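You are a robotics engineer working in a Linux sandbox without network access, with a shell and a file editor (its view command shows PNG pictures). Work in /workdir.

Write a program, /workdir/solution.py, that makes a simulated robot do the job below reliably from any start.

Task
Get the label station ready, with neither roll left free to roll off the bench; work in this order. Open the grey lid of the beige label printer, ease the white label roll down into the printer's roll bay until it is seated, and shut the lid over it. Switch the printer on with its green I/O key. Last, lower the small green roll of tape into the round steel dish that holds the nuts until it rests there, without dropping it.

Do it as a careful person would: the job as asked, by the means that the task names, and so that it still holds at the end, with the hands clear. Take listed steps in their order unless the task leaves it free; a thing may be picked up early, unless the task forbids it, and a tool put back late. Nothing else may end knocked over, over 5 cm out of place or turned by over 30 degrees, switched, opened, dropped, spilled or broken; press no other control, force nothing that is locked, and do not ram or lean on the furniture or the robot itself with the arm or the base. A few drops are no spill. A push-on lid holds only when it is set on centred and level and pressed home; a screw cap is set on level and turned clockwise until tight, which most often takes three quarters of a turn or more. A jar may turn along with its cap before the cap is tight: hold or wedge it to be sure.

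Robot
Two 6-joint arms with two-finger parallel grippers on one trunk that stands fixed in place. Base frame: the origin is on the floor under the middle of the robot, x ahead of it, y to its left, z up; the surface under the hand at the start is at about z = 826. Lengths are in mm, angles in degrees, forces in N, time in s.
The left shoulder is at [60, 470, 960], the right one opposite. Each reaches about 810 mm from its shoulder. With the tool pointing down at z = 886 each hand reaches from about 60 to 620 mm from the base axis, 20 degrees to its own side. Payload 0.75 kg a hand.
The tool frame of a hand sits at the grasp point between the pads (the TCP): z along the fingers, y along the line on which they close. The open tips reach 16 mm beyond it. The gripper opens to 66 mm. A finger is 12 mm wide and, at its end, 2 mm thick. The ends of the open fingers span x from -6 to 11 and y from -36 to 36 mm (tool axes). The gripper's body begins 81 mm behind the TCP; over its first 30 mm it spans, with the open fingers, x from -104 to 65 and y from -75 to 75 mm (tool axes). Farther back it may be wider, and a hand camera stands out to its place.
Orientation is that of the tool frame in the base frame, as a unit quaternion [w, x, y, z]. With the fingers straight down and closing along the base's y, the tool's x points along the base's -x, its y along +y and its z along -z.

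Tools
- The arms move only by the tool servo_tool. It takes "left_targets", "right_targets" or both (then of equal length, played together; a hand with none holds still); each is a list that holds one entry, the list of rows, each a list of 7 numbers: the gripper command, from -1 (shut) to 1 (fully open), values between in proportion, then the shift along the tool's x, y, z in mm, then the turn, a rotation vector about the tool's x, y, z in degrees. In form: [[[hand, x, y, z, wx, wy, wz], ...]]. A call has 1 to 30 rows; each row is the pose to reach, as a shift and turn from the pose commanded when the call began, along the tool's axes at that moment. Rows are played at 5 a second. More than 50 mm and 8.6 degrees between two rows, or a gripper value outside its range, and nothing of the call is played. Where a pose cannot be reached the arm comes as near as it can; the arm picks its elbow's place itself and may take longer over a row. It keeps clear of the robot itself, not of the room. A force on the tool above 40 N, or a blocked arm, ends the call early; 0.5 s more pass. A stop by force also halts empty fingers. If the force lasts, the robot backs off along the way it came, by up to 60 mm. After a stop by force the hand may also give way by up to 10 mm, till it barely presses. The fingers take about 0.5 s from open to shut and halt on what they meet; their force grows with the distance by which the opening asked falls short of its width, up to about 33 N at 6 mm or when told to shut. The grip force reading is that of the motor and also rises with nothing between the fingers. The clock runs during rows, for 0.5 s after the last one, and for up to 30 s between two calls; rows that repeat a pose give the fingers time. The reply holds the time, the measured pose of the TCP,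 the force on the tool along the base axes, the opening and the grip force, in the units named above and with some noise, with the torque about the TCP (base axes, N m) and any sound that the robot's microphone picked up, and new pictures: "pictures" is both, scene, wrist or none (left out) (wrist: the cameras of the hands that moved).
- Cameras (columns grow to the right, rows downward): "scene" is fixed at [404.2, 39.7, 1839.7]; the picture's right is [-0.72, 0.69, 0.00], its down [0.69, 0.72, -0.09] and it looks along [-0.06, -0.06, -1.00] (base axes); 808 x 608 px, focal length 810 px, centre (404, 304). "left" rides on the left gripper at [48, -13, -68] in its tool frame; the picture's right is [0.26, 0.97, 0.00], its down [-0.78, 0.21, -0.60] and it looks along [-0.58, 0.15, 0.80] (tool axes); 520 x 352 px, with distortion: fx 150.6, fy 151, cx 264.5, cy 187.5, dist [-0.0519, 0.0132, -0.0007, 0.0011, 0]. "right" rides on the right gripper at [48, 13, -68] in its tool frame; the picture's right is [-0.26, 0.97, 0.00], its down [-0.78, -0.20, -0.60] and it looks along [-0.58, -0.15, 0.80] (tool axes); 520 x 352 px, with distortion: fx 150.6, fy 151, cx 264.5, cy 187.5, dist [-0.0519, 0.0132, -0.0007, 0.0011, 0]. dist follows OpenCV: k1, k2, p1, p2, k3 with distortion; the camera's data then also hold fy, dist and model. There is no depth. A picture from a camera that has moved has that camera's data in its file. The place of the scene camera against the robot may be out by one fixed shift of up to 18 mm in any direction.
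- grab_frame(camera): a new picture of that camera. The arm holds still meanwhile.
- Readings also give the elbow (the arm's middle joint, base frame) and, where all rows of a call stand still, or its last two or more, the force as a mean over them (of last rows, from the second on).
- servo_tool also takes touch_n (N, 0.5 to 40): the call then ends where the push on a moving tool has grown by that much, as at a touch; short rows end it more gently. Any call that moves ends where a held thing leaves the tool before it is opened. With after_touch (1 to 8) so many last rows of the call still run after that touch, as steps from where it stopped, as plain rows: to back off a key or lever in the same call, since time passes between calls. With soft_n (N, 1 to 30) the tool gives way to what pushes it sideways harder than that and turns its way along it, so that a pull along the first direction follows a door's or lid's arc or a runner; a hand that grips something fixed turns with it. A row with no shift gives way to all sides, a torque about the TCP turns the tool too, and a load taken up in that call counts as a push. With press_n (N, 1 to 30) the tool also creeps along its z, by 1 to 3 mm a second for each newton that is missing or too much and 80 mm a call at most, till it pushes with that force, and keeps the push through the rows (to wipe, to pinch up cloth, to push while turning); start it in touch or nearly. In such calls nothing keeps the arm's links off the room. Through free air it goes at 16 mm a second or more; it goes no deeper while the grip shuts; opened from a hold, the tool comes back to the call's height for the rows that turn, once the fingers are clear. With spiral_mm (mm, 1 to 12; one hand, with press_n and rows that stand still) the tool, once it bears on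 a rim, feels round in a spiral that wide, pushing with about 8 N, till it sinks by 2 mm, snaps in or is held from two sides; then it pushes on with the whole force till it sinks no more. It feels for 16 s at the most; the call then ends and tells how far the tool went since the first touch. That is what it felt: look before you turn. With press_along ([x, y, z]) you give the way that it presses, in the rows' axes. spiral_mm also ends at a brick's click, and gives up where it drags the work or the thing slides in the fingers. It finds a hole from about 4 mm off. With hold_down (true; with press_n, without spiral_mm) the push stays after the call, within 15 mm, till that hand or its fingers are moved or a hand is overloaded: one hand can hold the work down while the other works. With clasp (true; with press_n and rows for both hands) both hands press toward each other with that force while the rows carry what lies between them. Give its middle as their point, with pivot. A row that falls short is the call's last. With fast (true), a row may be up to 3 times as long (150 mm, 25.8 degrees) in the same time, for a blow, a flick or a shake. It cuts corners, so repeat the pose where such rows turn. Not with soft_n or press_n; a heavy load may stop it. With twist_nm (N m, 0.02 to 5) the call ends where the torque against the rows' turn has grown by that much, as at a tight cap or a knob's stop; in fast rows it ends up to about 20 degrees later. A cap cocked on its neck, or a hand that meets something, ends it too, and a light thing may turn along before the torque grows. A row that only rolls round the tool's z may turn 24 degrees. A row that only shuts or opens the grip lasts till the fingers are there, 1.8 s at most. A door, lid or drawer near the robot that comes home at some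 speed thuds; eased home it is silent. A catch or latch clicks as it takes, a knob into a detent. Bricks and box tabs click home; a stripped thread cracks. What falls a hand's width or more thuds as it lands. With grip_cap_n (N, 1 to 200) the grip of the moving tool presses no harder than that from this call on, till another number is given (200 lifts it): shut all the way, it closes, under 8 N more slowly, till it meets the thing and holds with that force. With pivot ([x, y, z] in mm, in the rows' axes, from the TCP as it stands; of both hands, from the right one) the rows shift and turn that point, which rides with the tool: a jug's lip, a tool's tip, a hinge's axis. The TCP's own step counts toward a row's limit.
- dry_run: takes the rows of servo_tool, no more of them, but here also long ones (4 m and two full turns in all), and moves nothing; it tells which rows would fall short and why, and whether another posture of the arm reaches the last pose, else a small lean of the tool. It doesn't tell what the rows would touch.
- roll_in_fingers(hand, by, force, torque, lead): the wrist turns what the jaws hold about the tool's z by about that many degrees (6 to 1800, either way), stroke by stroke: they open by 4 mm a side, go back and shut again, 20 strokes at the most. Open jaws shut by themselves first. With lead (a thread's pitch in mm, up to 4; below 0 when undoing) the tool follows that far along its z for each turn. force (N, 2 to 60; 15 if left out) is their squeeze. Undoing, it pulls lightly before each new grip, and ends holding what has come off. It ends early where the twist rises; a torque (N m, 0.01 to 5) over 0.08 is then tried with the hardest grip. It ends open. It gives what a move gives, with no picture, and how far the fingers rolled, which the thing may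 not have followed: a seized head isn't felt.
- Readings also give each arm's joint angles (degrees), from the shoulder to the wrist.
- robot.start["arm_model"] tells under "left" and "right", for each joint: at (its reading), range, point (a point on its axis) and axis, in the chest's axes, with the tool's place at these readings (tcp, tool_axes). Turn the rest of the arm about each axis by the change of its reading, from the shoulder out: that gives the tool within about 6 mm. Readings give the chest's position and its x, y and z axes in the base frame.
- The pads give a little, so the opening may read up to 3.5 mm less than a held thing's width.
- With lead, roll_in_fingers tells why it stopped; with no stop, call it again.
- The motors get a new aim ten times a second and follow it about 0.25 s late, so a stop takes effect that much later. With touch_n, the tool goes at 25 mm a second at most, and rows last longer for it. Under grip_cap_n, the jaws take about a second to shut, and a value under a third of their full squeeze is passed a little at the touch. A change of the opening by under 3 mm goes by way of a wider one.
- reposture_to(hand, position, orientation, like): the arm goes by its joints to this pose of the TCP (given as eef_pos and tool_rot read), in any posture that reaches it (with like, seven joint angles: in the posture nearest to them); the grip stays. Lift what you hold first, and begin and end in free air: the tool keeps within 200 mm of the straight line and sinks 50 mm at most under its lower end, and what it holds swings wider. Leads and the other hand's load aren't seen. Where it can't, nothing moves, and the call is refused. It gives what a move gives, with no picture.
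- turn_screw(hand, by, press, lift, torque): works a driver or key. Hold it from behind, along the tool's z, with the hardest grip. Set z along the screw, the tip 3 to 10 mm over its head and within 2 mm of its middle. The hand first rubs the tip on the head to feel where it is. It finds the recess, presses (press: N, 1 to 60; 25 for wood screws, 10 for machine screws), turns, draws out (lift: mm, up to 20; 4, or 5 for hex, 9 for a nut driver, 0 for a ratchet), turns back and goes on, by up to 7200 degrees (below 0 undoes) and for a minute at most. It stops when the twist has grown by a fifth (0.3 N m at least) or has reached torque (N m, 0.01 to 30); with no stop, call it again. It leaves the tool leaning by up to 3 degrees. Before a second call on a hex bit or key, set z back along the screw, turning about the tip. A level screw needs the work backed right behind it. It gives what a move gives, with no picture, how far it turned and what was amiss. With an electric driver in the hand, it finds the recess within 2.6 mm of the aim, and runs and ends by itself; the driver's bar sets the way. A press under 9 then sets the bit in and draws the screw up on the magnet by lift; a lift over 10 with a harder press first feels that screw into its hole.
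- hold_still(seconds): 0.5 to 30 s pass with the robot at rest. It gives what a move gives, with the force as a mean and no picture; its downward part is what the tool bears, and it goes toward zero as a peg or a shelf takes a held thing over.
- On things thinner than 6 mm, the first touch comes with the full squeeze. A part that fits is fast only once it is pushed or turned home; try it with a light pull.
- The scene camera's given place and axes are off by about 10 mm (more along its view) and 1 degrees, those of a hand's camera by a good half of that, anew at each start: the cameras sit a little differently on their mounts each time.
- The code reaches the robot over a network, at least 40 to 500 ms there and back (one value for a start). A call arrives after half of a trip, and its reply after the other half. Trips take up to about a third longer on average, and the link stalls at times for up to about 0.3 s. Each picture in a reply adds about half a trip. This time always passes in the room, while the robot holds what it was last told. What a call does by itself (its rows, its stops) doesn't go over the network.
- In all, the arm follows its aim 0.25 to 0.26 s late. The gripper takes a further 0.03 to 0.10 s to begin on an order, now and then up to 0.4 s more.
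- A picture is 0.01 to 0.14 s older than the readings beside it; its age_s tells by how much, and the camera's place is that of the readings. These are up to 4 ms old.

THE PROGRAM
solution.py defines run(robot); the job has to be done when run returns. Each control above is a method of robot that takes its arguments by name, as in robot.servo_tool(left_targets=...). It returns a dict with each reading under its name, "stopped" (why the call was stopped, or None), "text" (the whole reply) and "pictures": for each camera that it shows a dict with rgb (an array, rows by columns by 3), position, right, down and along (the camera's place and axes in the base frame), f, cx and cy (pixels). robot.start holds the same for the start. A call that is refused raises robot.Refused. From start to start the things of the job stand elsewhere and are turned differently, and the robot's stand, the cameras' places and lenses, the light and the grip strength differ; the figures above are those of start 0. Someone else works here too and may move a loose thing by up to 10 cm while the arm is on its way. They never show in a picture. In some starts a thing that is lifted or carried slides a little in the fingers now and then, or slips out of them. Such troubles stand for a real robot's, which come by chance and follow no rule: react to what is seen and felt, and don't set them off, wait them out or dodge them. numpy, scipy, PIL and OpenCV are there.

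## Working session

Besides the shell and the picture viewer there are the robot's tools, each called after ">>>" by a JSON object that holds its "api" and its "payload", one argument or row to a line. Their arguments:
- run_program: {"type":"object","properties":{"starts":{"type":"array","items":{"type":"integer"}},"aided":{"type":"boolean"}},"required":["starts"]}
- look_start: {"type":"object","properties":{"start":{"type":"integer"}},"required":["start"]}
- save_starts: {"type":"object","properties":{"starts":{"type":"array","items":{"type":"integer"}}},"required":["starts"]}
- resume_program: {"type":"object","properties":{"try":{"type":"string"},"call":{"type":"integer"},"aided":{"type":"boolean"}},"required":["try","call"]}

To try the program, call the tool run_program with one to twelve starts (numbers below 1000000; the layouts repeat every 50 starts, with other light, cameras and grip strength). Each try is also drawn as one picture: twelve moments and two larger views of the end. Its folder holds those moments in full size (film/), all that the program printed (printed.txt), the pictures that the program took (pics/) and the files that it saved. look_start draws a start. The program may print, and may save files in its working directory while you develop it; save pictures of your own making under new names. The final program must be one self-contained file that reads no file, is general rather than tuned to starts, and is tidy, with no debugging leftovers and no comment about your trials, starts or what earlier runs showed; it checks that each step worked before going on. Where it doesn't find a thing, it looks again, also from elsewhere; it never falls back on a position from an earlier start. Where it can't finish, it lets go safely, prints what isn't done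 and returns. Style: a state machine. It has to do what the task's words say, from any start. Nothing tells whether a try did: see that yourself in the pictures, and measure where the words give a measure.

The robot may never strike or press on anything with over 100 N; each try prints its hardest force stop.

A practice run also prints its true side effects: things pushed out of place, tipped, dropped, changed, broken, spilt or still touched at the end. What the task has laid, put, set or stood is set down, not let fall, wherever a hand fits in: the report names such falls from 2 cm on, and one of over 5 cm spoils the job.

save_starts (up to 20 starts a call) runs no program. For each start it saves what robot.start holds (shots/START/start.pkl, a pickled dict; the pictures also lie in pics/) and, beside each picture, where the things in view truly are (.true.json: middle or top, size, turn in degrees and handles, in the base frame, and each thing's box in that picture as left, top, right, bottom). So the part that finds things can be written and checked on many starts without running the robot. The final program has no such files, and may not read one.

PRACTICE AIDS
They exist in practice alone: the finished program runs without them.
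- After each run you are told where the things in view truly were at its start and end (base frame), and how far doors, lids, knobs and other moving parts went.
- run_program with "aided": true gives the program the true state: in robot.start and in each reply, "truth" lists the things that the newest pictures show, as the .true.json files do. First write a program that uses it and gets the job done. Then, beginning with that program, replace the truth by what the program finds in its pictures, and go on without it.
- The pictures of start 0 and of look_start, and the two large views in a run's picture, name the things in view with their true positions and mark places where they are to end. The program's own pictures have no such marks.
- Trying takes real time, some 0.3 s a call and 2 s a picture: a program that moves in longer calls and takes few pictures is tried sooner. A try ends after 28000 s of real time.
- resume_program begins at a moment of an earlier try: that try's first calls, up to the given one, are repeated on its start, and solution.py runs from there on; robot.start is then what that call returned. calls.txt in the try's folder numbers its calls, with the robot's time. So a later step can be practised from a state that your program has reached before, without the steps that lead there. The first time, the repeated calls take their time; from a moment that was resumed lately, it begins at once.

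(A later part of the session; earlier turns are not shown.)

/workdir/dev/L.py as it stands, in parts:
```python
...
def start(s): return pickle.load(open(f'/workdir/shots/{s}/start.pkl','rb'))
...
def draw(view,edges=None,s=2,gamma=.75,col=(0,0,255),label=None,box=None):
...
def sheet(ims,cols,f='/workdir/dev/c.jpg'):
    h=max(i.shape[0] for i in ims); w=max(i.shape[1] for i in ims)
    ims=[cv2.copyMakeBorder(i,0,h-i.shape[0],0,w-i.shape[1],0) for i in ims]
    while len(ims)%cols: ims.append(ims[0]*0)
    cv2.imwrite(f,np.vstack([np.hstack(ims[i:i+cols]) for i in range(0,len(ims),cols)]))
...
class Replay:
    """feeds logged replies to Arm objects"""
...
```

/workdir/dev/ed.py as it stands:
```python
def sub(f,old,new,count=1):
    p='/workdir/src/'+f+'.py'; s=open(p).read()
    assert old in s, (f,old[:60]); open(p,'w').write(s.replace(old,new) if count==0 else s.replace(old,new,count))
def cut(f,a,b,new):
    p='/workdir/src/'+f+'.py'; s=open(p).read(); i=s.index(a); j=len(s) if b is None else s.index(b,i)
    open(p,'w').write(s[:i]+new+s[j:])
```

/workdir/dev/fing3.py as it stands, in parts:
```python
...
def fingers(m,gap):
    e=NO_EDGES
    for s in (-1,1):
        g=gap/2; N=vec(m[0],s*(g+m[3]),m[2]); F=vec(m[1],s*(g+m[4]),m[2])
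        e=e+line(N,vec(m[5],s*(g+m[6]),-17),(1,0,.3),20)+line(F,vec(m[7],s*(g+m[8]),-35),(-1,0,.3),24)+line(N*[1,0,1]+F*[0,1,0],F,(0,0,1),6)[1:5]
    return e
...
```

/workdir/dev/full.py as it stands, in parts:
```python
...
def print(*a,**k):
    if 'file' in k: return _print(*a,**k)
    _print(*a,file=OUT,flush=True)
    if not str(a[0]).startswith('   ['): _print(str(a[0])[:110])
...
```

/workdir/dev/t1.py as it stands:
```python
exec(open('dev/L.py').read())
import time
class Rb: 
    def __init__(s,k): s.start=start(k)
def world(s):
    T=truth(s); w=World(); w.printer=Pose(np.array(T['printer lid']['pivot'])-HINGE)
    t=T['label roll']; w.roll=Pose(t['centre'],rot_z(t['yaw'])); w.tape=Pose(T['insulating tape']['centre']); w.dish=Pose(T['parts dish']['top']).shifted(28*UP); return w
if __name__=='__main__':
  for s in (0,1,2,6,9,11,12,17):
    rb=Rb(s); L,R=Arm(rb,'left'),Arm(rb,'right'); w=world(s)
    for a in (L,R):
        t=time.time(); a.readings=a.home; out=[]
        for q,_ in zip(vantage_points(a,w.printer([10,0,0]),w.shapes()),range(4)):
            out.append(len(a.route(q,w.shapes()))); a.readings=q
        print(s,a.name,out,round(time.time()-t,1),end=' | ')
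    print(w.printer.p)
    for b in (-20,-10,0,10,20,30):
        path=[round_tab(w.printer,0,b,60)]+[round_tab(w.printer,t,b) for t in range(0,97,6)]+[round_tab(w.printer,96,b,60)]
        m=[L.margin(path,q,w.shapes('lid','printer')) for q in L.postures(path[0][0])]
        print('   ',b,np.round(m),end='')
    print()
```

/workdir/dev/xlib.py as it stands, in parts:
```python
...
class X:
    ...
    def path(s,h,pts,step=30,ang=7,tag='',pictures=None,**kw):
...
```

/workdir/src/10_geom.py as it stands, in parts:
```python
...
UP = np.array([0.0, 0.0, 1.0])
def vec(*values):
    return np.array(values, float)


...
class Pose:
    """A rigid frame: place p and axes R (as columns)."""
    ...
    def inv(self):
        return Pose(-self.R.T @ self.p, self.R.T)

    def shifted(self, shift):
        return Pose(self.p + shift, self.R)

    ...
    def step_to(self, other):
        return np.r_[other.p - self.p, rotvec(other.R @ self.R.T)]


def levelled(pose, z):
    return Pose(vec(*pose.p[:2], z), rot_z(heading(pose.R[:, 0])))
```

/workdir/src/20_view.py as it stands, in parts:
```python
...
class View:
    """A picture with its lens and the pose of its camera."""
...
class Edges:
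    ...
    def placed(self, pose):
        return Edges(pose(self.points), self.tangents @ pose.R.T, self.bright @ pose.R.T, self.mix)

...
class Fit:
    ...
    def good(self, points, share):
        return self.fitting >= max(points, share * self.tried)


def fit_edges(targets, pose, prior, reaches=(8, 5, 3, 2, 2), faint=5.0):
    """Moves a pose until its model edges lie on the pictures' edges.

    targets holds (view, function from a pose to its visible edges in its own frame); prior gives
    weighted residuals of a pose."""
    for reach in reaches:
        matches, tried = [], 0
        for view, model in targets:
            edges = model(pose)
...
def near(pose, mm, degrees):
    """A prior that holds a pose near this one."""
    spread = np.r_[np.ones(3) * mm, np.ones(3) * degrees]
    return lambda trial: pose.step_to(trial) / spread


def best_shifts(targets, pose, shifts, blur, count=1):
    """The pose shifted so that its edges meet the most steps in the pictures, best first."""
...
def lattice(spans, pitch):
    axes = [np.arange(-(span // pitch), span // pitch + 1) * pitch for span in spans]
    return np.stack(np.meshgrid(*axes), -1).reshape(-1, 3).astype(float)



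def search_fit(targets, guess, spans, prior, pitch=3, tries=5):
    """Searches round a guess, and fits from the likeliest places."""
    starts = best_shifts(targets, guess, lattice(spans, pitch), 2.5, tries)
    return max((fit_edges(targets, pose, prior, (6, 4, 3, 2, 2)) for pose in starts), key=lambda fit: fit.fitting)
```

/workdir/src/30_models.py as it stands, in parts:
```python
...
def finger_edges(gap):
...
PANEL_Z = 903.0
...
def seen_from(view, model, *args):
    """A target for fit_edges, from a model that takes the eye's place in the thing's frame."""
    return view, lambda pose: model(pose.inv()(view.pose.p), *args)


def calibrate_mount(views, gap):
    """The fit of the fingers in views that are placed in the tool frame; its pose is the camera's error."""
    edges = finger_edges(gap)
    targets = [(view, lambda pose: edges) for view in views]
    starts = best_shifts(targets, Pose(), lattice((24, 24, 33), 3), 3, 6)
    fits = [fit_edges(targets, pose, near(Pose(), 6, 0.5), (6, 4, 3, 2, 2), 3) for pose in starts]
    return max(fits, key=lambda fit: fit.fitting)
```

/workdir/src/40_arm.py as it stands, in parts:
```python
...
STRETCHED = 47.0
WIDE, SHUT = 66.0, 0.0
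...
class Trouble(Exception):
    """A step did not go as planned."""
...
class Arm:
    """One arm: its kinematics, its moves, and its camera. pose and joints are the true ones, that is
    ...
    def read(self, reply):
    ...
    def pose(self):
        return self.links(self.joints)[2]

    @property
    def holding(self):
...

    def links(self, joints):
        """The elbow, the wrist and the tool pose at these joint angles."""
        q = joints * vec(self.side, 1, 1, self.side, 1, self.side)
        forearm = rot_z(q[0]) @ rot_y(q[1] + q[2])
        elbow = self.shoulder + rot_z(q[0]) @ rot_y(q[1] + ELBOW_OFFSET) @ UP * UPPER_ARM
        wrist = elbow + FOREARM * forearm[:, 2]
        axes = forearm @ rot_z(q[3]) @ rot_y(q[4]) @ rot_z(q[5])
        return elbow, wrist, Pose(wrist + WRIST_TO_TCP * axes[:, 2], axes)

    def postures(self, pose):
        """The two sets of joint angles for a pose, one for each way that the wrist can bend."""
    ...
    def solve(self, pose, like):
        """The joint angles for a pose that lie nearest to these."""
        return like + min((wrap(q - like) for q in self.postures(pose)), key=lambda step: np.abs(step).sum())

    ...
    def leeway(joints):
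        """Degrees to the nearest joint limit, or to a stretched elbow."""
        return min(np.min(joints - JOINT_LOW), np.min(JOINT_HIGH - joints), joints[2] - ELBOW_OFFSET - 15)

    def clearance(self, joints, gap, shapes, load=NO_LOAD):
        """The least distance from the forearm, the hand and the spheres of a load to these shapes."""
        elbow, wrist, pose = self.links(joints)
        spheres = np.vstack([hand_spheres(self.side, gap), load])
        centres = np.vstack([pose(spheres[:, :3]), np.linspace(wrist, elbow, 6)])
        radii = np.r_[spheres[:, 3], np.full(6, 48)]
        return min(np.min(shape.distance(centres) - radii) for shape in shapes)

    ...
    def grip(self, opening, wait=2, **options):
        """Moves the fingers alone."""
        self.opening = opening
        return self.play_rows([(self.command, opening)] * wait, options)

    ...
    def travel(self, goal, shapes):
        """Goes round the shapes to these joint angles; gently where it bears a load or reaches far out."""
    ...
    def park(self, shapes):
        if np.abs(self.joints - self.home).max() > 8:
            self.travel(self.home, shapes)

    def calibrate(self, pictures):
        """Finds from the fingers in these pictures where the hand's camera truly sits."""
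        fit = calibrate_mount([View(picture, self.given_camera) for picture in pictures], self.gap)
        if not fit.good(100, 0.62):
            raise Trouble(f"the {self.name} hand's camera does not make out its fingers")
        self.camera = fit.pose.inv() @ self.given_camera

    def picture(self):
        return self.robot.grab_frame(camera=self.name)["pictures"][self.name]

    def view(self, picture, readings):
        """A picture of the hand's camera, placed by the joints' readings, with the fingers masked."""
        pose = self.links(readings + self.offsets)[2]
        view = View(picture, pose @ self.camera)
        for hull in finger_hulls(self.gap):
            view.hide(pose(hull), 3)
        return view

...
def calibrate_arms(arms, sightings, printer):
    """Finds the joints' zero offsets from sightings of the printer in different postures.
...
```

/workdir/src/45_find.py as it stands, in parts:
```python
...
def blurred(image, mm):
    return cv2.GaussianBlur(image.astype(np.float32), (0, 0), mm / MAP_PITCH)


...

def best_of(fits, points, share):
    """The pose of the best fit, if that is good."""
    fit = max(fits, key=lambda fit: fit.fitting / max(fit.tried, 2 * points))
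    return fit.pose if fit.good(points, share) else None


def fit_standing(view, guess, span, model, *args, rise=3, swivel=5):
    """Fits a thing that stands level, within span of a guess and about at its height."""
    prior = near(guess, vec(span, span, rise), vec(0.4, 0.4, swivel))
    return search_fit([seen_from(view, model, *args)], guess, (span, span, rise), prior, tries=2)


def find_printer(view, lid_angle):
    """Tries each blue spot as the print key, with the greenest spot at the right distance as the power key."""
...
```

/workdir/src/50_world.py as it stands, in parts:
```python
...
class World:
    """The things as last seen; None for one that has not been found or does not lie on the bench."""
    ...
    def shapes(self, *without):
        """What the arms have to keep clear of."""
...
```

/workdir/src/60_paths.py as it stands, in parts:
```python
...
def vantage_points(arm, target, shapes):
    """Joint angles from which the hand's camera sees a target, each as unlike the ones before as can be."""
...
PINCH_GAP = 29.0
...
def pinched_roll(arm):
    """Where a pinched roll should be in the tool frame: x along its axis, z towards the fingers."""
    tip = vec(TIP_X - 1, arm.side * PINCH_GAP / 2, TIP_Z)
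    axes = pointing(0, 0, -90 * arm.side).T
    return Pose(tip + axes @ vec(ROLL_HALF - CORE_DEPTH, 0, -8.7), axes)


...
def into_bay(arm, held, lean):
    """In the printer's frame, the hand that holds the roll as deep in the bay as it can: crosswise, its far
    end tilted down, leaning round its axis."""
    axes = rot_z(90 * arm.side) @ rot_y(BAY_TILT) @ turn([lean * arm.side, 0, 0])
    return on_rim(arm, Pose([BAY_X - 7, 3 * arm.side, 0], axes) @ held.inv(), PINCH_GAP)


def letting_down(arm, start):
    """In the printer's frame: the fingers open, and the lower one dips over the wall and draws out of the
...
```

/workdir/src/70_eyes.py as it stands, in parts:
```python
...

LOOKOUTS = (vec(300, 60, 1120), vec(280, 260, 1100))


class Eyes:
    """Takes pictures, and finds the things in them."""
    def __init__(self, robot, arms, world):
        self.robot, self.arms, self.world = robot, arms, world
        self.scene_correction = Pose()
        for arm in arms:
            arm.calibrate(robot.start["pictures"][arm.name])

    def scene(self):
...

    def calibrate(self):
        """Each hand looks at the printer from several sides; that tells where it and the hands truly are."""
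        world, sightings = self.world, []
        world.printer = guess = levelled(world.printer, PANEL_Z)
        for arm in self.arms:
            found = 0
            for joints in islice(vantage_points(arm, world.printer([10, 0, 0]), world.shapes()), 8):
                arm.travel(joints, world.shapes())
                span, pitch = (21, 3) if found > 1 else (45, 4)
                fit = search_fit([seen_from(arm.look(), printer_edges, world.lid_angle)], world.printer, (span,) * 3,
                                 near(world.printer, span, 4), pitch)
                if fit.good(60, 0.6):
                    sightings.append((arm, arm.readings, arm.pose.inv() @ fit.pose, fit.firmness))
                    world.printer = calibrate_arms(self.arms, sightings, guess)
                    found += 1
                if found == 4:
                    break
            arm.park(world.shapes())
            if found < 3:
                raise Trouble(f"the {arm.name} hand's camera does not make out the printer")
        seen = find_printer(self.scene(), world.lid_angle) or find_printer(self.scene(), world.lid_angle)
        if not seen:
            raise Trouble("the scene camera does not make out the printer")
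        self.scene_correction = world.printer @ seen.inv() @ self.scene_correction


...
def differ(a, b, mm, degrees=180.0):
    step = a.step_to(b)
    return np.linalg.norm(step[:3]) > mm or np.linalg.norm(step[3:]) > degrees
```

```bash
cd /workdir; cat > dev/t35.py <<'EOF'
exec(open('dev/L.py').read())
import os,time
from multiprocessing import Pool
def f(run):
    rp=Replay(run,False); o=run
    for h,a in rp.arms.items():
        pics=[r['pictures'][h] for n,kw,r in rp.log if n=='grab_frame' and kw['camera']==h][:4]
        views=[View(p,a.given_camera) for p in pics]
        edges=finger_edges(a.gap); mean=View(pics[0],a.given_camera); mean.rgb=np.mean([v.rgb for v in views],0)
        t=time.process_time()
        starts=best_shifts([(mean,lambda p:edges)],Pose(),lattice((22,22,30),2),2.5,10)
        fits=[fit_edges([(v,lambda p:edges) for v in views],p,near(Pose(),6,.5),(6,4,3,2,2),3) for p in starts]
        sh=[x.fitting/x.tried for x in fits]; b=int(np.argmax([x.fitting for x in fits]))
        o+=f" | {np.round(-fits[b].pose.p,1)} {sh[b]:.2f} good ranks {[k for k,x in enumerate(sh) if x>.72]} {time.process_time()-t:.1f}s"
    return o
if __name__=='__main__':
    runs=sorted(os.path.basename(p) for p in glob.glob('runs/01[89]_*')+glob.glob('runs/02*'))
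    with Pool(2) as p: print('\n'.join(p.map(f,runs)))
EOF
time OMP_NUM_THREADS=1 python3 dev/t35.py
```

```text
018_start1 | [ 0.4 -5.6  1.8] 0.85 good ranks [0] 0.9s | [-4.7  3.1 10.3] 0.89 good ranks [0, 1] 0.8s
018_start12 | [-4.1 -0.8 -0.5] 0.87 good ranks [0] 0.9s | [-9.  -6.4  4.3] 0.78 good ranks [0, 1, 2] 0.8s
018_start2 | [-2.8  8.8 12.7] 0.85 good ranks [0, 4] 0.8s | [ 4.7 -2.4 -7.9] 0.92 good ranks [0, 1, 2] 0.8s
018_start3 | [ 6.3  3.2 -4.1] 0.81 good ranks [0, 3] 0.8s | [-1.  -6.4  8.2] 0.87 good ranks [0, 1] 0.8s
018_start4 | [ 3.5 -6.2 -9.8] 0.89 good ranks [0, 1, 2] 0.9s | [ 3.1  6.7 -5.3] 0.85 good ranks [0, 1] 0.9s
018_start5 | [-3.2 -0.  -0.9] 0.88 good ranks [0] 0.9s | [ 7.6  4.9 -9.6] 0.90 good ranks [0, 1, 2] 0.9s
018_start6 | [4.1 1.6 0.8] 0.88 good ranks [0, 1] 0.8s | [ 1.8 -4.4 -0.3] 0.89 good ranks [0, 4] 0.9s
018_start8 | [-1.3 -5.1  1.4] 0.86 good ranks [0, 1] 0.9s | [-0.3 -3.9 -4.4] 0.86 good ranks [0, 1, 2] 0.9s
019_start10 | [-1.3  3.5 -7.8] 0.89 good ranks [0, 1] 0.8s | [-7.6 -2.2 12.6] 0.87 good ranks [0, 1] 0.8s
019_start11 | [2.  2.2 6.3] 0.85 good ranks [0, 3] 0.8s | [-8.1 -0.9  4.7] 0.87 good ranks [0, 8] 0.8s
019_start13 | [1.5 2.1 4.6] 0.88 good ranks [0, 1] 0.9s | [-3.9 -2.   7.8] 0.86 good ranks [0, 7] 0.8s
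019_start14 | [-1.   5.8  1.9] 0.88 good ranks [0, 2] 0.8s | [-8.6  2.9 -5.6] 0.87 good ranks [0, 1] 0.8s
019_start15 | [-3.   1.3  1.3] 0.88 good ranks [0, 2] 0.8s | [-1.4  1.  -0.8] 0.88 good ranks [0, 1] 0.9s
019_start2 | [-2.8  8.8 12.8] 0.87 good ranks [0, 3] 0.9s | [ 4.6 -2.4 -7.8] 0.92 good ranks [0, 1, 2] 0.9s
019_start7 | [-4.7  7.1  1.7] 0.87 good ranks [0] 0.9s | [ 3.9 -1.2 -1.1] 0.90 good ranks [0] 0.8s
019_start9 | [-5.1 10.5 20.5] 0.88 good ranks [9] 0.8s | [13.  -1.  -8.1] 0.91 good ranks [0, 1, 2] 0.8s
020_start10 | [-1.3  3.5 -7.8] 0.89 good ranks [0, 1] 0.8s | [-7.5 -2.2 12.6] 0.88 good ranks [0, 1] 0.8s
020_start11 | [2.  2.2 6.3] 0.84 good ranks [0, 3] 0.8s | [-8.2 -0.9  4.7] 0.85 good ranks [0] 0.8s
020_start14 | [-1.   5.8  1.9] 0.88 good ranks [0, 3] 0.8s | [-8.6  2.9 -5.6] 0.87 good ranks [0, 1] 0.9s
020_start16 | [-4.1 -1.5  2.4] 0.84 good ranks [0] 0.8s | [-3.   1.2  8.3] 0.85 good ranks [0, 1] 0.8s
020_start17 | [ 4.   2.6 -5.6] 0.88 good ranks [0] 0.8s | [ 0.3 -5.8 12.4] 0.89 good ranks [0, 1] 0.8s
020_start18 | [-1.8  6.2 -2.1] 0.89 good ranks [0] 0.8s | [ 4.4 -3.2  6.2] 0.89 good ranks [0, 1, 2] 0.8s
020_start19 | [  9.    1.  -10.7] 0.92 good ranks [0, 1] 0.8s | [-0.1 -0.7  3.8] 0.84 good ranks [0, 9] 0.9s
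020_start2 | [-2.8  8.7 12.7] 0.85 good ranks [0, 4] 0.8s | [ 4.6 -2.4 -7.8] 0.91 good ranks [0, 1, 2] 0.8s
021_start54 | [ 5.3 -1.7 -4.1] 0.86 good ranks [0, 1] 0.8s | [ 6.3 -0.6  0.1] 0.84 good ranks [0, 1, 2] 0.8s
021_start56 | [ 0.5  5.8 -0.6] 0.89 good ranks [0, 7] 0.9s | [-0.9  0.9  1.5] 0.88 good ranks [0, 1, 2] 0.9s
021_start58 | [ 5.7 -0.1 -4.9] 0.89 good ranks [0, 1] 0.8s | [ 2.2 -4.5  2.3] 0.83 good ranks [0, 1, 2] 0.8s
021_start59 | [-5.4  1.1 -3. ] 0.83 good ranks [0, 1] 0.8s | [ 0.4 -0.2 10.2] 0.90 good ranks [0] 0.8s
021_start60 | [-3.4  1.7  8.9] 0.90 good ranks [0] 0.8s | [-8.7  1.3 15.6] 0.89 good ranks [0] 0.9s
021_start62 | [-4.6  3.4 -6. ] 0.91 good ranks [0] 0.9s | [-4.7 -2.8 19.1] 0.86 good ranks [0, 5] 0.8s
021_start63 | [0.2 7.4 6.2] 0.84 good ranks [0] 0.8s | [ 2.9  0.3 -3.5] 0.83 good ranks [0, 1] 0.8s
021_start65 | [ 8.7 -0.1 -7.3] 0.80 good ranks [0, 1] 0.8s | [-0.7  3.1 13.7] 0.91 good ranks [0] 0.8s
real	0m28.896s
user	0m54.504s
sys	0m1.621s
```

```bash
cd /workdir; cat > dev/t36.py <<'EOF'
exec(open('dev/L.py').read())
rp=Replay('019_start9',False); h='left'; a=rp.arms[h]
pics=[r['pictures'][h] for n,kw,r in rp.log if n=='grab_frame' and kw['camera']==h][:4]
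views=[View(p,a.given_camera) for p in pics]
edges=finger_edges(a.gap); mean=View(pics[0],a.given_camera); mean.rgb=np.mean([v.rgb for v in views],0)
starts=best_shifts([(mean,lambda p:edges)],Pose(),lattice((22,22,30),2),2.5,10)
fits=[fit_edges([(v,lambda p:edges) for v in views],p,near(Pose(),6,.5),(6,4,3,2,2),3) for p in starts]
for s,f in zip(starts,fits): print(s.p,Pose().step_to(f.pose),f.fitting,f.tried)
sheet([draw(mean,[edges.placed(fits[9].pose),edges.placed(starts[0])],1.6,.6),draw(views[0],edges.placed(fits[9].pose),1.6,.6)],2)
EOF
python3 dev/t36.py
```

```text
[-20.  12.  24.] [-17.31  12.47  21.54  -0.32   0.49   0.09] 278 656
[-14.   6.  20.] [-14.01   6.24  19.33  -0.37  -0.41   0.71] 321 656
[-12.   6.  14.] [-12.59   4.55  15.17   0.09   0.6   -0.02] 273 656
[-20.  20.  20.] [-19.55  20.58  19.41  -0.52   0.22  -0.27] 268 656
[ 0. 22.  8.] [-0.37 22.16  7.05 -0.49 -0.78 -0.07] 247 656
[-16.   6.  26.] [-15.03   7.44  22.08  -0.44  -0.59   1.1 ] 299 656
[-6. 22. 24.] [-6.63 22.1  23.78  0.46 -0.23 -0.15] 214 656
[-12.  -6.  26.] [-12.48  -5.99  26.46  -1.06  -0.61   0.48] 248 656
[-18.  22.  30.] [-18.27  21.26  29.18  -0.03   0.04   0.14] 235 656
[  4. -10. -18.] [  5.05 -10.51 -20.53  -0.18   0.53   0.11] 451 512
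```

View /workdir/dev/c.jpg

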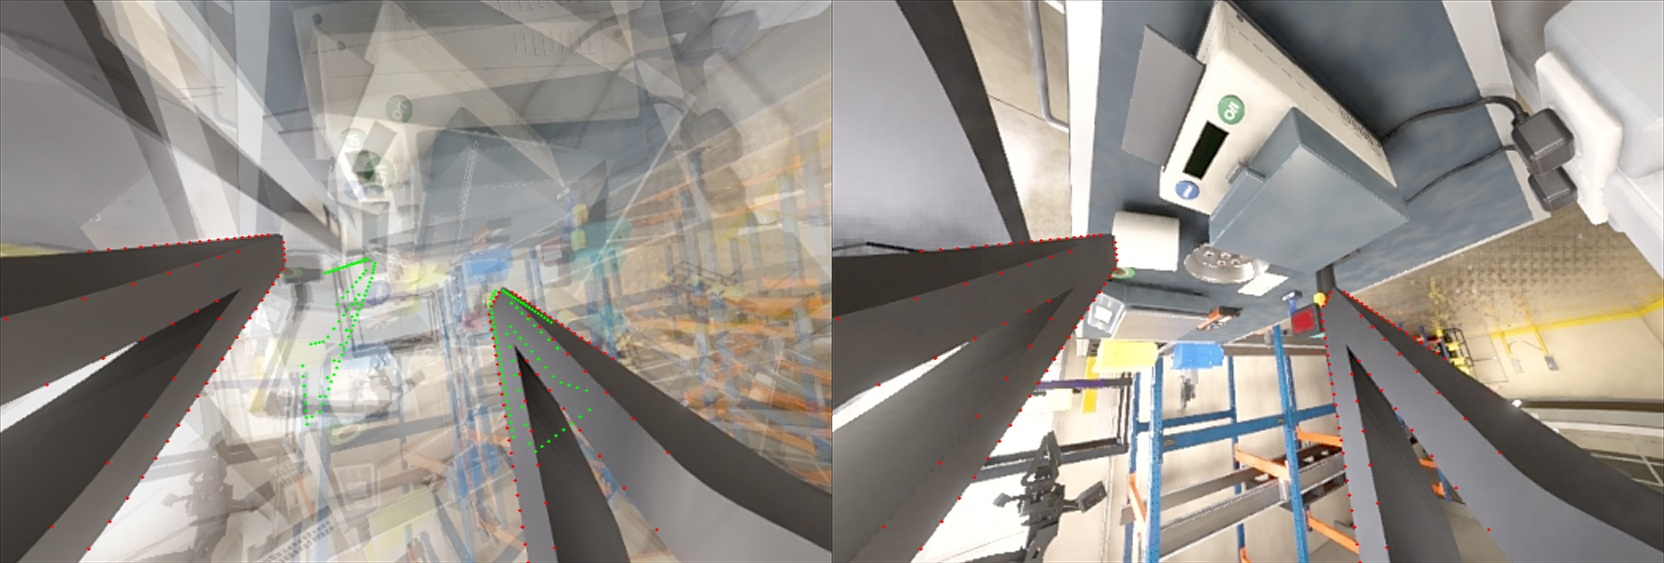

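```bash
cd /workdir; cat > /tmp/e.py <<'EOF'
exec(open('/workdir/dev/ed.py').read())
cut('30_models','def calibrate_mount',None,'''def find_fingers(pictures, camera, gap):
    """The fingers' pose in the tool frame as a hand's camera has them, which tells that camera's error.
    They are sought in the mean of the pictures, where all else is blurred."""
    edges = finger_edges(gap)
    mean = dict(pictures[0], rgb=np.mean([picture["rgb"] for picture in pictures], 0))
    targets = [(View(picture, camera), lambda pose: edges) for picture in (mean, *pictures)]
    starts = best_shifts(targets[:1], Pose(), lattice((22, 22, 30), 2), 3.5, 25)
    return best_of([fit_edges(targets[1:], pose, near(Pose(), 6, 0.5), (6, 4, 3, 2, 2), 3) for pose in starts], 100, 0.62)


''')
cut('40_arm','        fit = calibrate_mount(','    def picture','''        fingers = find_fingers(pictures, self.given_camera, self.gap)
        if not fingers:
            raise Trouble(f"the {self.name} hand's camera does not make out its fingers")
        self.camera = fingers.inv() @ self.given_camera

''')
cut('45_find','def best_of','def fit_standing','')
sub('20_view','def fit_edges(','''def best_of(fits, points, share):
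    """The pose of the best fit, if that is good."""
    fit = max(fits, key=lambda fit: fit.fitting / max(fit.tried, 2 * points))
    return fit.pose if fit.good(points, share) else None


def fit_edges(''')
sub('70_eyes','''        self.scene_correction = Pose()
        for arm in arms:
            arm.calibrate(robot.start["pictures"][arm.name])
''','''        self.scene_correction, self.rounds = Pose(), 0
''')
cut('70_eyes','    def calibrate(self):','        seen = find_printer(self.scene()','''    def look_round(self, arm):
        """Pictures of the printer from several sides, each with the joints' readings; other sides each time."""
        world, shots, first = self.world, [], 2 * self.rounds
        arm.grip(WIDE, wait=1)
        for joints in islice(vantage_points(arm, world.printer([10, 0, 0]), world.shapes()), first, first + SIDES):
            arm.travel(joints, world.shapes())
            shots.append((arm.picture(), arm.readings))
        arm.park(world.shapes())
        return shots

    def match(self, shots):
        """Finds the joints' offsets and the printer's pose with which each hand's pictures agree."""
        world = self.world
        guess = printer = levelled(world.printer, PANEL_Z)
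        for arm in self.arms:
            arm.calibrate([picture for picture, _ in shots[arm]])
        for span, pitch, share in ((48, 4, 0.72), (15, 3, 0.66), (3, 3, 0.66)):
            sightings = []
            for arm in self.arms:
                for picture, readings in shots[arm]:
                    target = seen_from(arm.view(picture, readings), printer_edges, world.lid_angle)
                    fit = search_fit([target], printer, (span,) * 3, near(printer, max(span, 10), 4), pitch)
                    if fit.good(60, share) and (span > 3 or not differ(fit.pose, printer, 6)):
                        sightings.append((arm, readings, arm.pose_at(readings).inv() @ fit.pose, fit.firmness))
            printer = calibrate_arms(self.arms, sightings, guess)
        if min(sum(arm is sighting[0] for sighting in sightings) for arm in self.arms) < 3:
            raise Trouble("the hands' cameras do not agree on the printer")
        world.printer = printer

    def calibrate(self):
        """Each hand looks at the printer; that tells where it, the hands and the cameras truly are."""
        world = self.world
        try:
            self.match({arm: self.look_round(arm) for arm in self.arms})
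        finally:
            self.rounds += 1
''')
sub('70_eyes','vec(280, 260, 1100))\n','vec(280, 260, 1100))\nSIDES = 5\n')
sub('40_arm','''        return self.links(self.joints)[2]

''','''        return self.pose_at(self.readings)

''')
sub('40_arm','''    def links(self, joints):''','''    def pose_at(self, readings):
        return self.links(readings + self.offsets)[2]

    def links(self, joints):''')
sub('40_arm','pose = self.links(readings + self.offsets)[2]\n        view','pose = self.pose_at(readings)\n        view')
EOF
python3 /tmp/e.py
cat > dev/t37.py <<'EOF'
exec(open('dev/L.py').read())
import os,time
from multiprocessing import Pool
np.set_printoptions(precision=1,suppress=True,linewidth=220)
def f(run):
    rp=Replay(run,False); shots={a:[] for a in rp.arms.values()}; scene=None
    for i,n,kw,r in rp:
        if n=='grab_frame' and kw['camera']!='scene':
            a=rp.arms[kw['camera']]; shots[a].append((r['pictures'][a.name],a.readings))
        if n=='grab_frame' and kw['camera']=='scene':
            if scene: break
            scene=View(r['pictures']['scene'])
    w=World(); w.printer=find_printer(scene,0); arms=list(rp.arms.values()); e=Eyes(rp,arms,w)
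    log=[]; _c=calibrate_arms
    def c(arms,s,g):
        p=_c(arms,s,g); log.append((len(s),np.abs([p.step_to(a.pose_at(q)@seen)[:3] for a,q,seen,_ in s]).max().round(1))); return p
    globals()['calibrate_arms']=c; t=time.process_time()
    try: e.match(shots)
    except Trouble as x: log.append(x)
    globals()['calibrate_arms']=_c
    return f"{run} {[len(v) for v in shots.values()]} P {rp.printer().step_to(w.printer)[[0,1,2,5]]} L {arms[0].offsets} R {arms[1].offsets} {' '.join(str(x) if isinstance(x,Exception) else f'{x[0]}:{x[1]}' for x in log)} {time.process_time()-t:.0f}s"
if __name__=='__main__':
    runs=sorted(os.path.basename(p) for g in (sys.argv[1:] or ['01[89]_*','02*']) for p in glob.glob('runs/'+g))
    with Pool(2) as p: print('\n'.join(p.map(f,runs)))
EOF
time OMP_NUM_THREADS=1 python3 dev/t37.py
```

```text
018_start1 [4, 4] P [-1.  -1.6 -0.8  0.2] L [ 0.5  0.1  0.  -0.5 -0.6  0.3] R [ 0.8  0.2 -0.1 -2.8 -0.  -3.5] 7:1.4 8:1.3 8:1.3 15s
018_start12 [4, 4] P [ 2.1 -1.7 -0.1 -0.2] L [ 0.9  0.4 -0.4 -1.4 -1.1 -0.5] R [ 1.5  0.4 -0.3 -4.5 -0.5  4.6] 8:1.9 8:4.2 8:1.9 15s
018_start2 [4, 4] P [-5.9  2.7 -1.7  0.2] L [-1.2 -0.1  0.2  2.1  2.4  1.1] R [ 0.  -0.2  0.2  1.4  0.4 -1.8] 8:2.1 8:2.2 8:2.1 14s
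018_start3 [4, 4] P [ 4.  -3.8 -0.5 -0.9] L [ 0.8 -0.   0.2 -0.2 -2.9  0.2] R [ 0.9  0.2 -0.3 -3.6 -0.1  0.6] 8:1.4 8:1.4 8:1.4 14s
018_start4 [4, 4] P [ 0.4  2.  -1.1  0.2] L [ 0.4  0.2  0.2 -1.7 -0.3 -1.9] R [ 0.8  0.2 -0.3 -1.  -1.2 -0.1] 8:1.3 8:1.3 8:1.3 15s
018_start5 [4, 4] P [ 3.6  3.3 -0.6  0.3] L [ 0.3  0.1  0.1 -1.8 -0.7 -4.8] R [ 0.9  0.2 -0.4 -1.1 -2.6  0.3] 7:2.1 8:1.9 8:1.9 14s
018_start6 [4, 6] P [-3.7  2.9 -0.7  1.4] L [ 0.6  0.3 -0.3 -2.3  1.4 -0.7] R [ 1.7  0.4  0.2 -3.3 -1.8 -5.4] 7:1.5 10:2.6 10:2.5 18s
018_start8 [4, 4] P [-0.1  1.2 -0.7  0.2] L [ 0.   0.2 -0.1 -1.   0.4 -2.9] R [ 0.1 -0.1 -0.2  0.6 -0.9 -2.8] 8:1.6 8:1.6 8:1.6 14s
019_start10 [4, 4] P [ 2.  -4.5 -1.5 -0.3] L [-1.1  0.1  0.   3.4 -1.  -1.6] R [-0.2  0.1  0.5 -1.3  0.7 -4. ] 8:2.1 8:2.0 8:2.0 14s
019_start11 [4, 4] P [ 1.5  0.  -0.8  0.4] L [-0.9 -0.1 -0.1  2.1  0.   0. ] R [-0.5  0.1 -0.   0.7  0.3 -6. ] 7:2.7 8:2.3 8:2.3 14s
019_start13 [4, 4] P [-1.9 -1.3 -1.3 -0.1] L [-1.3  0.  -0.1  3.5  1.   2.3] R [-0.  -0.1  0.4 -0.1  0.5 -1.5] 8:1.8 8:1.8 8:1.8 14s
019_start14 [4, 4] P [ 0.5  1.8 -1.1  0.3] L [-0.2  0.   0.4 -0.5 -0.   1. ] R [ 0.5  0.1 -0.2 -0.3 -1.2  0.8] 8:2.7 8:2.7 8:2.7 13s
019_start15 [4, 4] P [-4.5  5.9 -1.4  0.5] L [ 0.6  0.1  0.  -3.3  2.3  1.8] R [ 0.4  0.1  0.3  0.6 -0.9  0. ] 8:2.6 8:2.6 8:2.6 14s
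019_start2 [4, 4] P [-6.1  3.  -2.1  0.3] L [-1.3 -0.1  0.3  2.   2.4  1.2] R [ 0.  -0.1  0.3  1.4  0.4 -1.8] 8:2.6 8:2.6 8:2.6 14s
019_start7 [4, 4] P [ 0.3  3.5 -0.6 -0.1] L [ 0.4  0.2  0.1 -2.   0.2 -2.8] R [-0.1 -0.   0.   1.2 -1.   1.8] 6:1.4 8:1.8 8:1.8 14s
019_start9 [4, 4] P [ 1.3 -0.6 -1.4  0.3] L [-1.1  0.  -0.   2.2  0.5  1. ] R [-0.3  0.1  0.5  0.4 -0.8 -0.9] 8:3.3 8:2.1 8:3.2 14s
020_start10 [4, 4] P [ 1.7 -4.4 -1.3 -0.2] L [-1.   0.   0.1  3.4 -1.  -1.5] R [-0.2  0.1  0.4 -1.2  0.7 -4.1] 8:1.8 8:1.8 8:1.8 13s
020_start11 [4, 4] P [ 1.4  0.3 -0.9  0.5] L [-0.9 -0.2 -0.   2.2  0.   0. ] R [-0.5  0.1  0.   0.6  0.3 -5.9] 7:3.2 8:3.3 8:3.3 13s
020_start14 [4, 4] P [ 0.5  1.9 -1.1  0.3] L [-0.2  0.   0.4 -0.5 -0.   1. ] R [ 0.5  0.1 -0.2 -0.3 -1.2  0.7] 8:2.5 8:2.5 8:2.5 14s
020_start16 [4, 4] P [-1.8  3.4 -0.5  0.7] L [-0.5  0.  -0.  -0.1  1.4 -1.3] R [ 0.2 -0.1 -0.   0.3 -0.3  2.6] 8:1.2 8:1.2 8:1.2 14s
020_start17 [4, 4] P [ 2.1  0.  -2.6 -0.3] L [ 0.1  0.5  0.  -0.1 -0.8 -2.3] R [-1.1 -0.3  0.1  2.7  0.4  1. ] 8:2.4 8:2.5 8:2.5 14s
020_start18 [4, 4] P [ 0.4  2.  -0.9  0.2] L [ 0.9  0.1  0.3 -2.8 -0.7 -0.2] R [-0.4  0.3 -0.1  1.3 -0.1  0.7] 8:2.2 8:2.2 8:2.2 14s
020_start19 [4, 4] P [-1.6 -1.  -0.5 -0.4] L [ 0.9  0.2  0.1 -1.8 -0.1  2.3] R [-0.1  0.2  0.  -0.4  1.1 -0.6] 8:1.6 8:1.6 8:1.7 15s
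020_start2 [4, 4] P [-6.4  2.7 -2.2  0.2] L [-1.2 -0.1  0.2  2.   2.4  1.1] R [ 0.1 -0.2  0.3  1.3  0.5 -1.7] 8:2.8 8:2.7 8:2.7 14s
021_start54 [4, 4] P [ 1.   2.2 -1.1  0.1] L [ 0.4  0.3  0.2 -1.8 -0.5 -1.9] R [ 0.7  0.2 -0.3 -1.1 -1.3  0.1] 8:1.1 8:1.4 8:1.1 14s
021_start56 [4, 4] P [-0.7  3.6 -0.4  1.2] L [ 0.2  0.4 -0.4 -2.3  1.5 -1.8] R [ 1.5  0.5  0.  -3.2 -1.9 -5.3] 8:2.0 8:2.0 8:2.0 15s
021_start58 [4, 4] P [-1.2  1.4 -0.7  0.5] L [ 0.2  0.   0.1 -1.1  0.4 -2.3] R [ 0.2  0.1 -0.3  0.6 -0.8 -3. ] 8:1.3 8:1.3 8:1.3 14s
021_start59 [4, 4] P [ 2.6 -0.6 -1.8  0.3] L [-1.1  0.1 -0.2  2.2  0.4  1.3] R [-0.5  0.1  0.5  0.5 -0.9 -1.1] 8:4.5 8:4.5 8:4.5 14s
021_start60 [4, 4] P [ 2.3 -3.2 -1.6  0.2] L [-1.  -0.   0.2  3.2 -1.1 -1. ] R [-0.2  0.3  0.1 -1.2  0.7 -4.1] 8:2.0 8:1.9 8:1.9 14s
021_start62 [4, 4] P [ 1.  -1.3 -0.6 -0.1] L [ 1.1  0.3 -0.1 -1.7 -1.2 -0.2] R [ 1.6  0.2 -0.1 -4.4 -0.6  4.6] 8:1.8 8:1.8 8:1.8 15s
021_start63 [4, 4] P [-2.8 -1.2 -1.4 -0.1] L [-1.2  0.1 -0.1  3.5  1.   3. ] R [ 0.1 -0.1  0.5 -0.2  0.5 -1.1] 7:1.6 8:1.5 8:1.5 14s
021_start65 [4, 4] P [-3.8  6.5 -0.8  0.3] L [ 0.5  0.2 -0.1 -3.2  2.3  1.5] R [ 0.3  0.1  0.2  0.7 -0.9  0.2] 8:2.4 8:2.6 8:2.3 14s
real	4m13.680s
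user	8m15.585s
sys	0m3.072s
```

```bash
cd /workdir; cat > /tmp/e.py <<'EOF'
exec(open('/workdir/dev/ed.py').read())
sub('70_eyes','self.scene_correction, self.rounds = Pose(), 0','self.scene_correction, self.passed_over = Pose(), 0')
sub('70_eyes','''    def look_round(self, arm):
        """Pictures of the printer from several sides, each with the joints' readings; other sides each time."""
        world, shots, first = self.world, [], 2 * self.rounds
''','''    def look_round(self, arm, first):
        """Pictures of the printer from several sides, each with the joints' readings."""
        world, shots = self.world, []
''')
cut('70_eyes','''        """Each hand looks at the printer; that''','        seen = find_printer(self.scene()','''        """Each hand looks at the printer; that tells where it, the hands and the cameras truly are.
        A further try looks from other sides."""
        world, first = self.world, self.passed_over
        self.passed_over += 2
        self.match({arm: self.look_round(arm, first) for arm in self.arms})
''')
EOF
python3 /tmp/e.py
cat > dev/t38.py <<'EOF'
exec(open('dev/t1.py').read().split("if __name__")[0])
np.set_printoptions(precision=1,suppress=True,linewidth=220)
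rb=Rb(0); L=Arm(rb,'left'); L.readings=L.home
def detail(path,q,shapes):
    r=[]
    for pose,gap in path:
        q=L.solve(pose,q); r.append((2*L.leeway(q),abs(q[4])-8,.7*(q[2]-STRETCHED),L.clearance(q,gap,shapes)))
    return np.min(r,0),q
for x in (305,355,405):
  for y in (45,95,145):
    w=World(); w.printer=Pose([x,y,903]); w.dish=Pose([x+135,y-205,868]); w.lid_angle=93
    held=pinched_roll(L); print(x,y)
    for lean in (-10,0,10,20,30,40):
        deepest=into_bay(L,held,lean); path=[(w.printer@p,g) for p,g in [(deepest.shifted(75*UP),PINCH_GAP)]+letting_down(L,deepest)]
        print('   ',lean,*[f'{d} {q}' for d,q in (detail(path,q,w.shapes('printer','roll')) for q in L.postures(path[0][0])) if d.min()>-15],sep='  ')
EOF
python3 dev/t38.py
```

```text
305 45
     -10  [46.3 35.3 27.4 14.4] [  41.2   22.3   89.1 -148.9  -50.6   25. ]
     0  [46.2 35.5 27.2 12.9] [  41.1   22.5   88.8 -148.9  -50.7   24.9]
     10  [46.2 35.6 27.  11.4] [  40.9   22.7   88.5 -149.   -50.9   24.9]
     20  [46.2 35.8 26.8  9.9] [  40.8   22.9   88.2 -149.   -51.1   24.8]
     30  [46.2 35.9 26.5  8.6] [  40.7   23.1   87.9 -149.   -51.2   24.8]
     40  [46.2 36.  26.4  7.3] [  40.6   23.2   87.6 -149.   -51.4   24.7]
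305 95
     -10  [51.7 37.7 33.9 14.4] [  36.    16.9   97.7 -146.3  -50.5   17.6]
     0  [51.6 37.8 33.6 12.9] [  35.9   17.1   97.4 -146.3  -50.7   17.6]
     10  [51.6 38.  33.4 11.4] [  35.8   17.3   97.  -146.3  -50.8   17.5]
     20  [51.5 38.1 33.2  9.9] [  35.7   17.5   96.7 -146.3  -51.    17.5]
     30  [51.5 38.3 33.   8.6] [  35.5   17.7   96.5 -146.4  -51.1   17.4]
     40  [51.5 38.4 32.8  7.3] [  35.4   17.8   96.2 -146.4  -51.3   17.4]
305 145
     -10  [56.  40.7 39.1 14.4] [  30.1   12.3  104.6 -144.2  -51.7   10.3]
     0  [55.9 40.9 38.8 12.9] [  30.    12.5  104.2 -144.3  -51.8   10.3]
     10  [55.9 41.  38.6 11.4] [  29.9   12.7  103.9 -144.3  -52.    10.2]
     20  [55.8 41.1 38.4  9.9] [  29.7   12.9  103.6 -144.3  -52.1   10.2]
     30  [55.8 41.3 38.2  8.6] [  29.6   13.1  103.3 -144.4  -52.3   10.2]
     40  [55.7 41.4 38.   7.3] [  29.5   13.2  103.1 -144.4  -52.4   10.1]
355 45
     -10  [45.2 40.3 18.9 14.4] [  37.3   29.5   77.2 -149.6  -56.5   24. ]
     0  [45.1 40.4 18.6 12.9] [  37.2   29.8   76.8 -149.7  -56.7   24. ]
     10  [45.1 40.6 18.3 11.4] [  37.1   30.    76.4 -149.7  -56.9   24. ]
     20  [45.  40.8 18.1  9.9] [  37.    30.2   76.  -149.7  -57.1   24. ]
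     30  [45.  40.9 17.8  8.6] [  36.9   30.4   75.7 -149.7  -57.2   24. ]
     40  [45.  41.  17.6  7.3] [  36.8   30.6   75.4 -149.8  -57.5   24. ]
355 95
     -10  [50.  42.8 25.8 14.4] [  32.4   24.1   86.2 -147.3  -55.9   17. ]
     0  [49.9 42.9 25.5 12.9] [  32.3   24.4   85.8 -147.3  -56.1   17. ]
     10  [49.9 43.1 25.2 11.4] [  32.1   24.6   85.4 -147.3  -56.3   17. ]
     20  [49.8 43.3 25.   9.9] [  32.    24.8   85.1 -147.4  -56.4   16.9]
     30  [49.8 43.4 24.7  8.6] [  31.9   25.    84.7 -147.4  -56.6   16.9]
     40  [49.7 43.6 24.5  7.3] [  31.8   25.2   84.4 -147.4  -56.8   16.9]
355 145
     -10  [53.8 45.3 31.1 14.4] [  26.8   19.7   93.2 -145.5  -56.6   10. ]
     0  [53.8 45.5 30.9 12.9] [  26.7   20.    92.8 -145.5  -56.7   10. ]
     10  [53.7 45.6 30.6 11.4] [  26.6   20.2   92.5 -145.6  -56.9   10. ]
     20  [53.6 45.7 30.4  9.9] [  26.5   20.4   92.1 -145.6  -57.1   10. ]
     30  [53.6 45.9 30.1  8.6] [  26.4   20.6   91.8 -145.6  -57.2   10. ]
     40  [53.5 46.  29.9  7.3] [  26.3   20.8   91.5 -145.7  -57.4   10. ]
405 45
     -10  [43.4 45.7  7.9 14.4] [  34.    38.2   62.  -150.7  -63.7   24.6]
     0  [43.4 45.9  7.5 12.9] [  33.9   38.5   61.5 -150.7  -64.    24.6]
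     10  [43.3 46.1  7.1 11.4] [  33.8   38.8   61.  -150.7  -64.2   24.6]
     20  [43.2 46.3  6.7  9.9] [  33.8   39.1   60.5 -150.8  -64.4   24.7]
     30  [43.2 46.5  6.3  8.6] [  33.7   39.4   60.  -150.8  -64.7   24.7]
     40  [43.1 46.6  6.   7.3] [  33.6   39.6   59.5 -150.8  -64.9   24.7]
405 95
     -10  [47.8 48.  15.8 14.4] [  29.3   32.4   72.3 -148.5  -62.2   17.6]
     0  [47.7 48.1 15.5 12.9] [  29.2   32.7   71.8 -148.6  -62.5   17.6]
     10  [47.7 48.3 15.1 11.4] [  29.1   33.    71.3 -148.6  -62.7   17.6]
     20  [47.6 48.5 14.8  9.9] [  29.    33.2   70.9 -148.6  -62.9   17.7]
     30  [47.5 48.6 14.5  8.6] [  28.9   33.5   70.4 -148.7  -63.1   17.7]
     40  [47.5 48.8 14.2  7.3] [  28.9   33.7   70.  -148.7  -63.3   17.7]
405 145
     -10  [51.3 50.4 21.7 14.4] [  24.1   28.    79.9 -146.9  -62.3   10.9]
     0  [51.2 50.5 21.4 12.9] [  24.    28.2   79.4 -146.9  -62.5   10.9]
     10  [51.2 50.7 21.1 11.4] [  23.9   28.5   79.  -146.9  -62.6   11. ]
     20  [51.1 50.9 20.8  9.9] [  23.8   28.7   78.6 -147.   -62.8   11. ]
     30  [51.  51.  20.5  8.6] [  23.8   29.    78.2 -147.   -63.    11. ]
     40  [50.9 51.2 20.2  7.3] [  23.7   29.2   77.8 -147.1  -63.2   11.1]
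```

```bash
cd /workdir; for f in runs/02*/diag.txt; do echo -n "$(basename $(dirname $f)): "; grep -E '^  lid|^== (open_lid|shut_lid|review)' $f | awk '/^==/{printf "|%s ", substr($2,1,2)} /^  lid/{printf "%d(%s)/%d ", $2,$3,$5}' | sed 's/(0\./(./g' | cut -c1-330; echo; done
```

```text
020_start10: |re 0(.82)/0 0(.82)/0 |op 0(.69)/0 |re 86(.66)/92 90(.65)/92 |re 86(.64)/92 90(.63)/92 |sh 92(.41)/92 |re 0(.82)/0 0(.82)/0 |re 0(.82)/0 0(.82)/0 |re 0(.82)/0 0(.82)/0 

020_start11: |re 0(.84)/0 0(.84)/0 |op 0(.69)/0 |re 90(.71)/92 90(.71)/92 |re 90(.71)/92 90(.71)/92 |re 90(.71)/92 90(.71)/92 |sh 90(.44)/92 |re 0(.83)/0 0(.83)/0 |re 0(.84)/0 0(.84)/0 |re 0(.84)/0 0(.84)/0 

020_start14: |re 0(.76)/0 0(.76)/0 |op 0(.72)/0 |re 88(.65)/91 88(.65)/91 |re 88(.65)/91 88(.65)/91 |re 88(.6)/92 88(.6)/92 |sh 92(.44)/92 |re 0(.77)/0 0(.77)/0 |re 0(.76)/0 0(.76)/0 |re 0(.77)/0 0(.77)/0 

020_start16: |re 0(.84)/0 0(.84)/0 |op 0(.67)/0 |re 88(.63)/91 88(.63)/91 |re 88(.63)/91 88(.63)/91 |re 90(.36)/91 90(.36)/91 |sh 91(.54)/91 |re 0(.81)/0 0(.81)/0 |re 0(.82)/0 0(.82)/0 |re 0(.82)/0 0(.82)/0 

020_start17: |re 0(.85)/0 0(.85)/0 |op 0(.66)/0 |re 90(.62)/93 90(.62)/93 |re 90(.62)/93 90(.62)/93 |re 90(.61)/93 90(.61)/93 |sh 93(.54)/93 |re 0(.85)/0 0(.85)/0 |re 0(.85)/0 0(.85)/0 |re 0(.85)/0 0(.85)/0 

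020_start18: |re 0(.73)/0 0(.73)/0 |op 0(.68)/0 |re 90(.69)/92 90(.69)/92 |re 90(.69)/92 90(.69)/92 |re 90(.72)/92 90(.72)/92 |sh 89(.41)/92 |re 0(.72)/0 0(.72)/0 |re 0(.73)/0 0(.73)/0 |re 0(.73)/0 0(.73)/0 

020_start19: |re 0(.82)/0 0(.82)/0 |op 0(.66)/0 |re 90(.71)/93 90(.71)/93 |re 90(.71)/93 90(.71)/93 |re 90(.68)/93 90(.68)/93 |sh 91(.45)/93 |re 0(.82)/0 0(.82)/0 |re 0(.82)/0 0(.82)/0 |re 0(.82)/0 0(.82)/0 

020_start2: |re 0(.84)/0 0(.84)/0 |op 0(.67)/0 |re 84(.65)/92 90(.65)/92 |re 84(.65)/92 90(.65)/92 |re 84(.63)/92 92(.63)/92 |sh 91(.43)/92 |re 0(.84)/0 0(.84)/0 |re 0(.84)/0 0(.84)/0 |re 0(.84)/0 0(.84)/0 

021_start54: |re 0(.83)/0 0(.83)/0 |op 0(.62)/0 94(.39)/93 |re 90(.66)/93 90(.66)/93 |re 92(.66)/93 92(.66)/93 |re 92(.66)/93 92(.66)/93 |re 92(.63)/93 92(.63)/93 |sh 91(.4)/93 |re 0(.83)/0 0(.83)/0 |re 0(.83)/0 0(.83)/0 |re 0(.83)/0 0(.83)/0 

021_start56: |re 0(.8)/0 0(.8)/0 |op 0(.67)/0 91(.42)/92 |re 90(.73)/92 91(.74)/92 |re 90(.73)/92 91(.74)/92 |re 90(.71)/92 91(.72)/92 |sh 93(.52)/92 |re 0(.81)/0 0(.81)/0 |re 0(.8)/0 0(.8)/0 |re 0(.8)/0 0(.8)/0 

021_start58: |re 0(.83)/0 0(.83)/0 |op 0(.67)/0 92(.46)/91 |re 86(.64)/91 88(.62)/91 |re 86(.62)/91 90(.6)/91 |sh 92(.5)/91 |re 0(.83)/0 0(.83)/0 |re 0(.83)/0 0(.83)/0 |re 0(.83)/0 0(.83)/0 

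021_start59: |re 0(.85)/0 0(.85)/0 |op 0(.62)/0 80(.35)/93 |re 90(.67)/93 78(.56)/93 |re 90(.67)/93 90(.67)/93 |re 90(.62)/93 90(.62)/93 |sh 93(.42)/93 |re 0(.85)/0 0(.85)/0 |re 0(.85)/0 0(.85)/0 |re 0(.85)/0 0(.85)/0 |re 0(.85)/0 0(.85)/0 

021_start60: |re 0(.84)/0 0(.84)/0 |op 0(.66)/0 80(.49)/92 |re 90(.65)/92 80(.62)/92 |re 90(.65)/92 80(.63)/92 

021_start62: |re 0(.81)/0 0(.81)/0 |op 0(.56)/0 91(.42)/92 |re 102(.7)/92 89(.66)/92 |re 104(.68)/92 100(.68)/92 |sh 91(.32)/92 |re 0(.81)/0 0(.81)/0 |re 0(.82)/0 0(.82)/0 |re 0(.82)/0 0(.82)/0 

021_start63: |re 0(.71)/0 0(.71)/0 |op 0(.67)/0 91(.47)/91 |re 90(.7)/91 89(.7)/91 |re 90(.69)/91 89(.7)/91 |re 92(.67)/92 91(.67)/92 |sh 91(.56)/92 |re 0(.71)/0 0(.71)/0 |re 0(.71)/0 0(.71)/0 |re 0(.72)/0 0(.72)/0 

021_start65: |re 0(.81)/0 0(.81)/0 |op 0(.64)/0 93(.33)/93 |re 90(.68)/93 91(.69)/93 |re 90(.68)/93 91(.69)/93 |re 90(.65)/93 91(.67)/93 |sh 92(.46)/93 |re 0(.81)/0 0(.81)/0 |re 0(.81)/0 0(.81)/0 |re 0(.81)/0 0(.81)/0 
```

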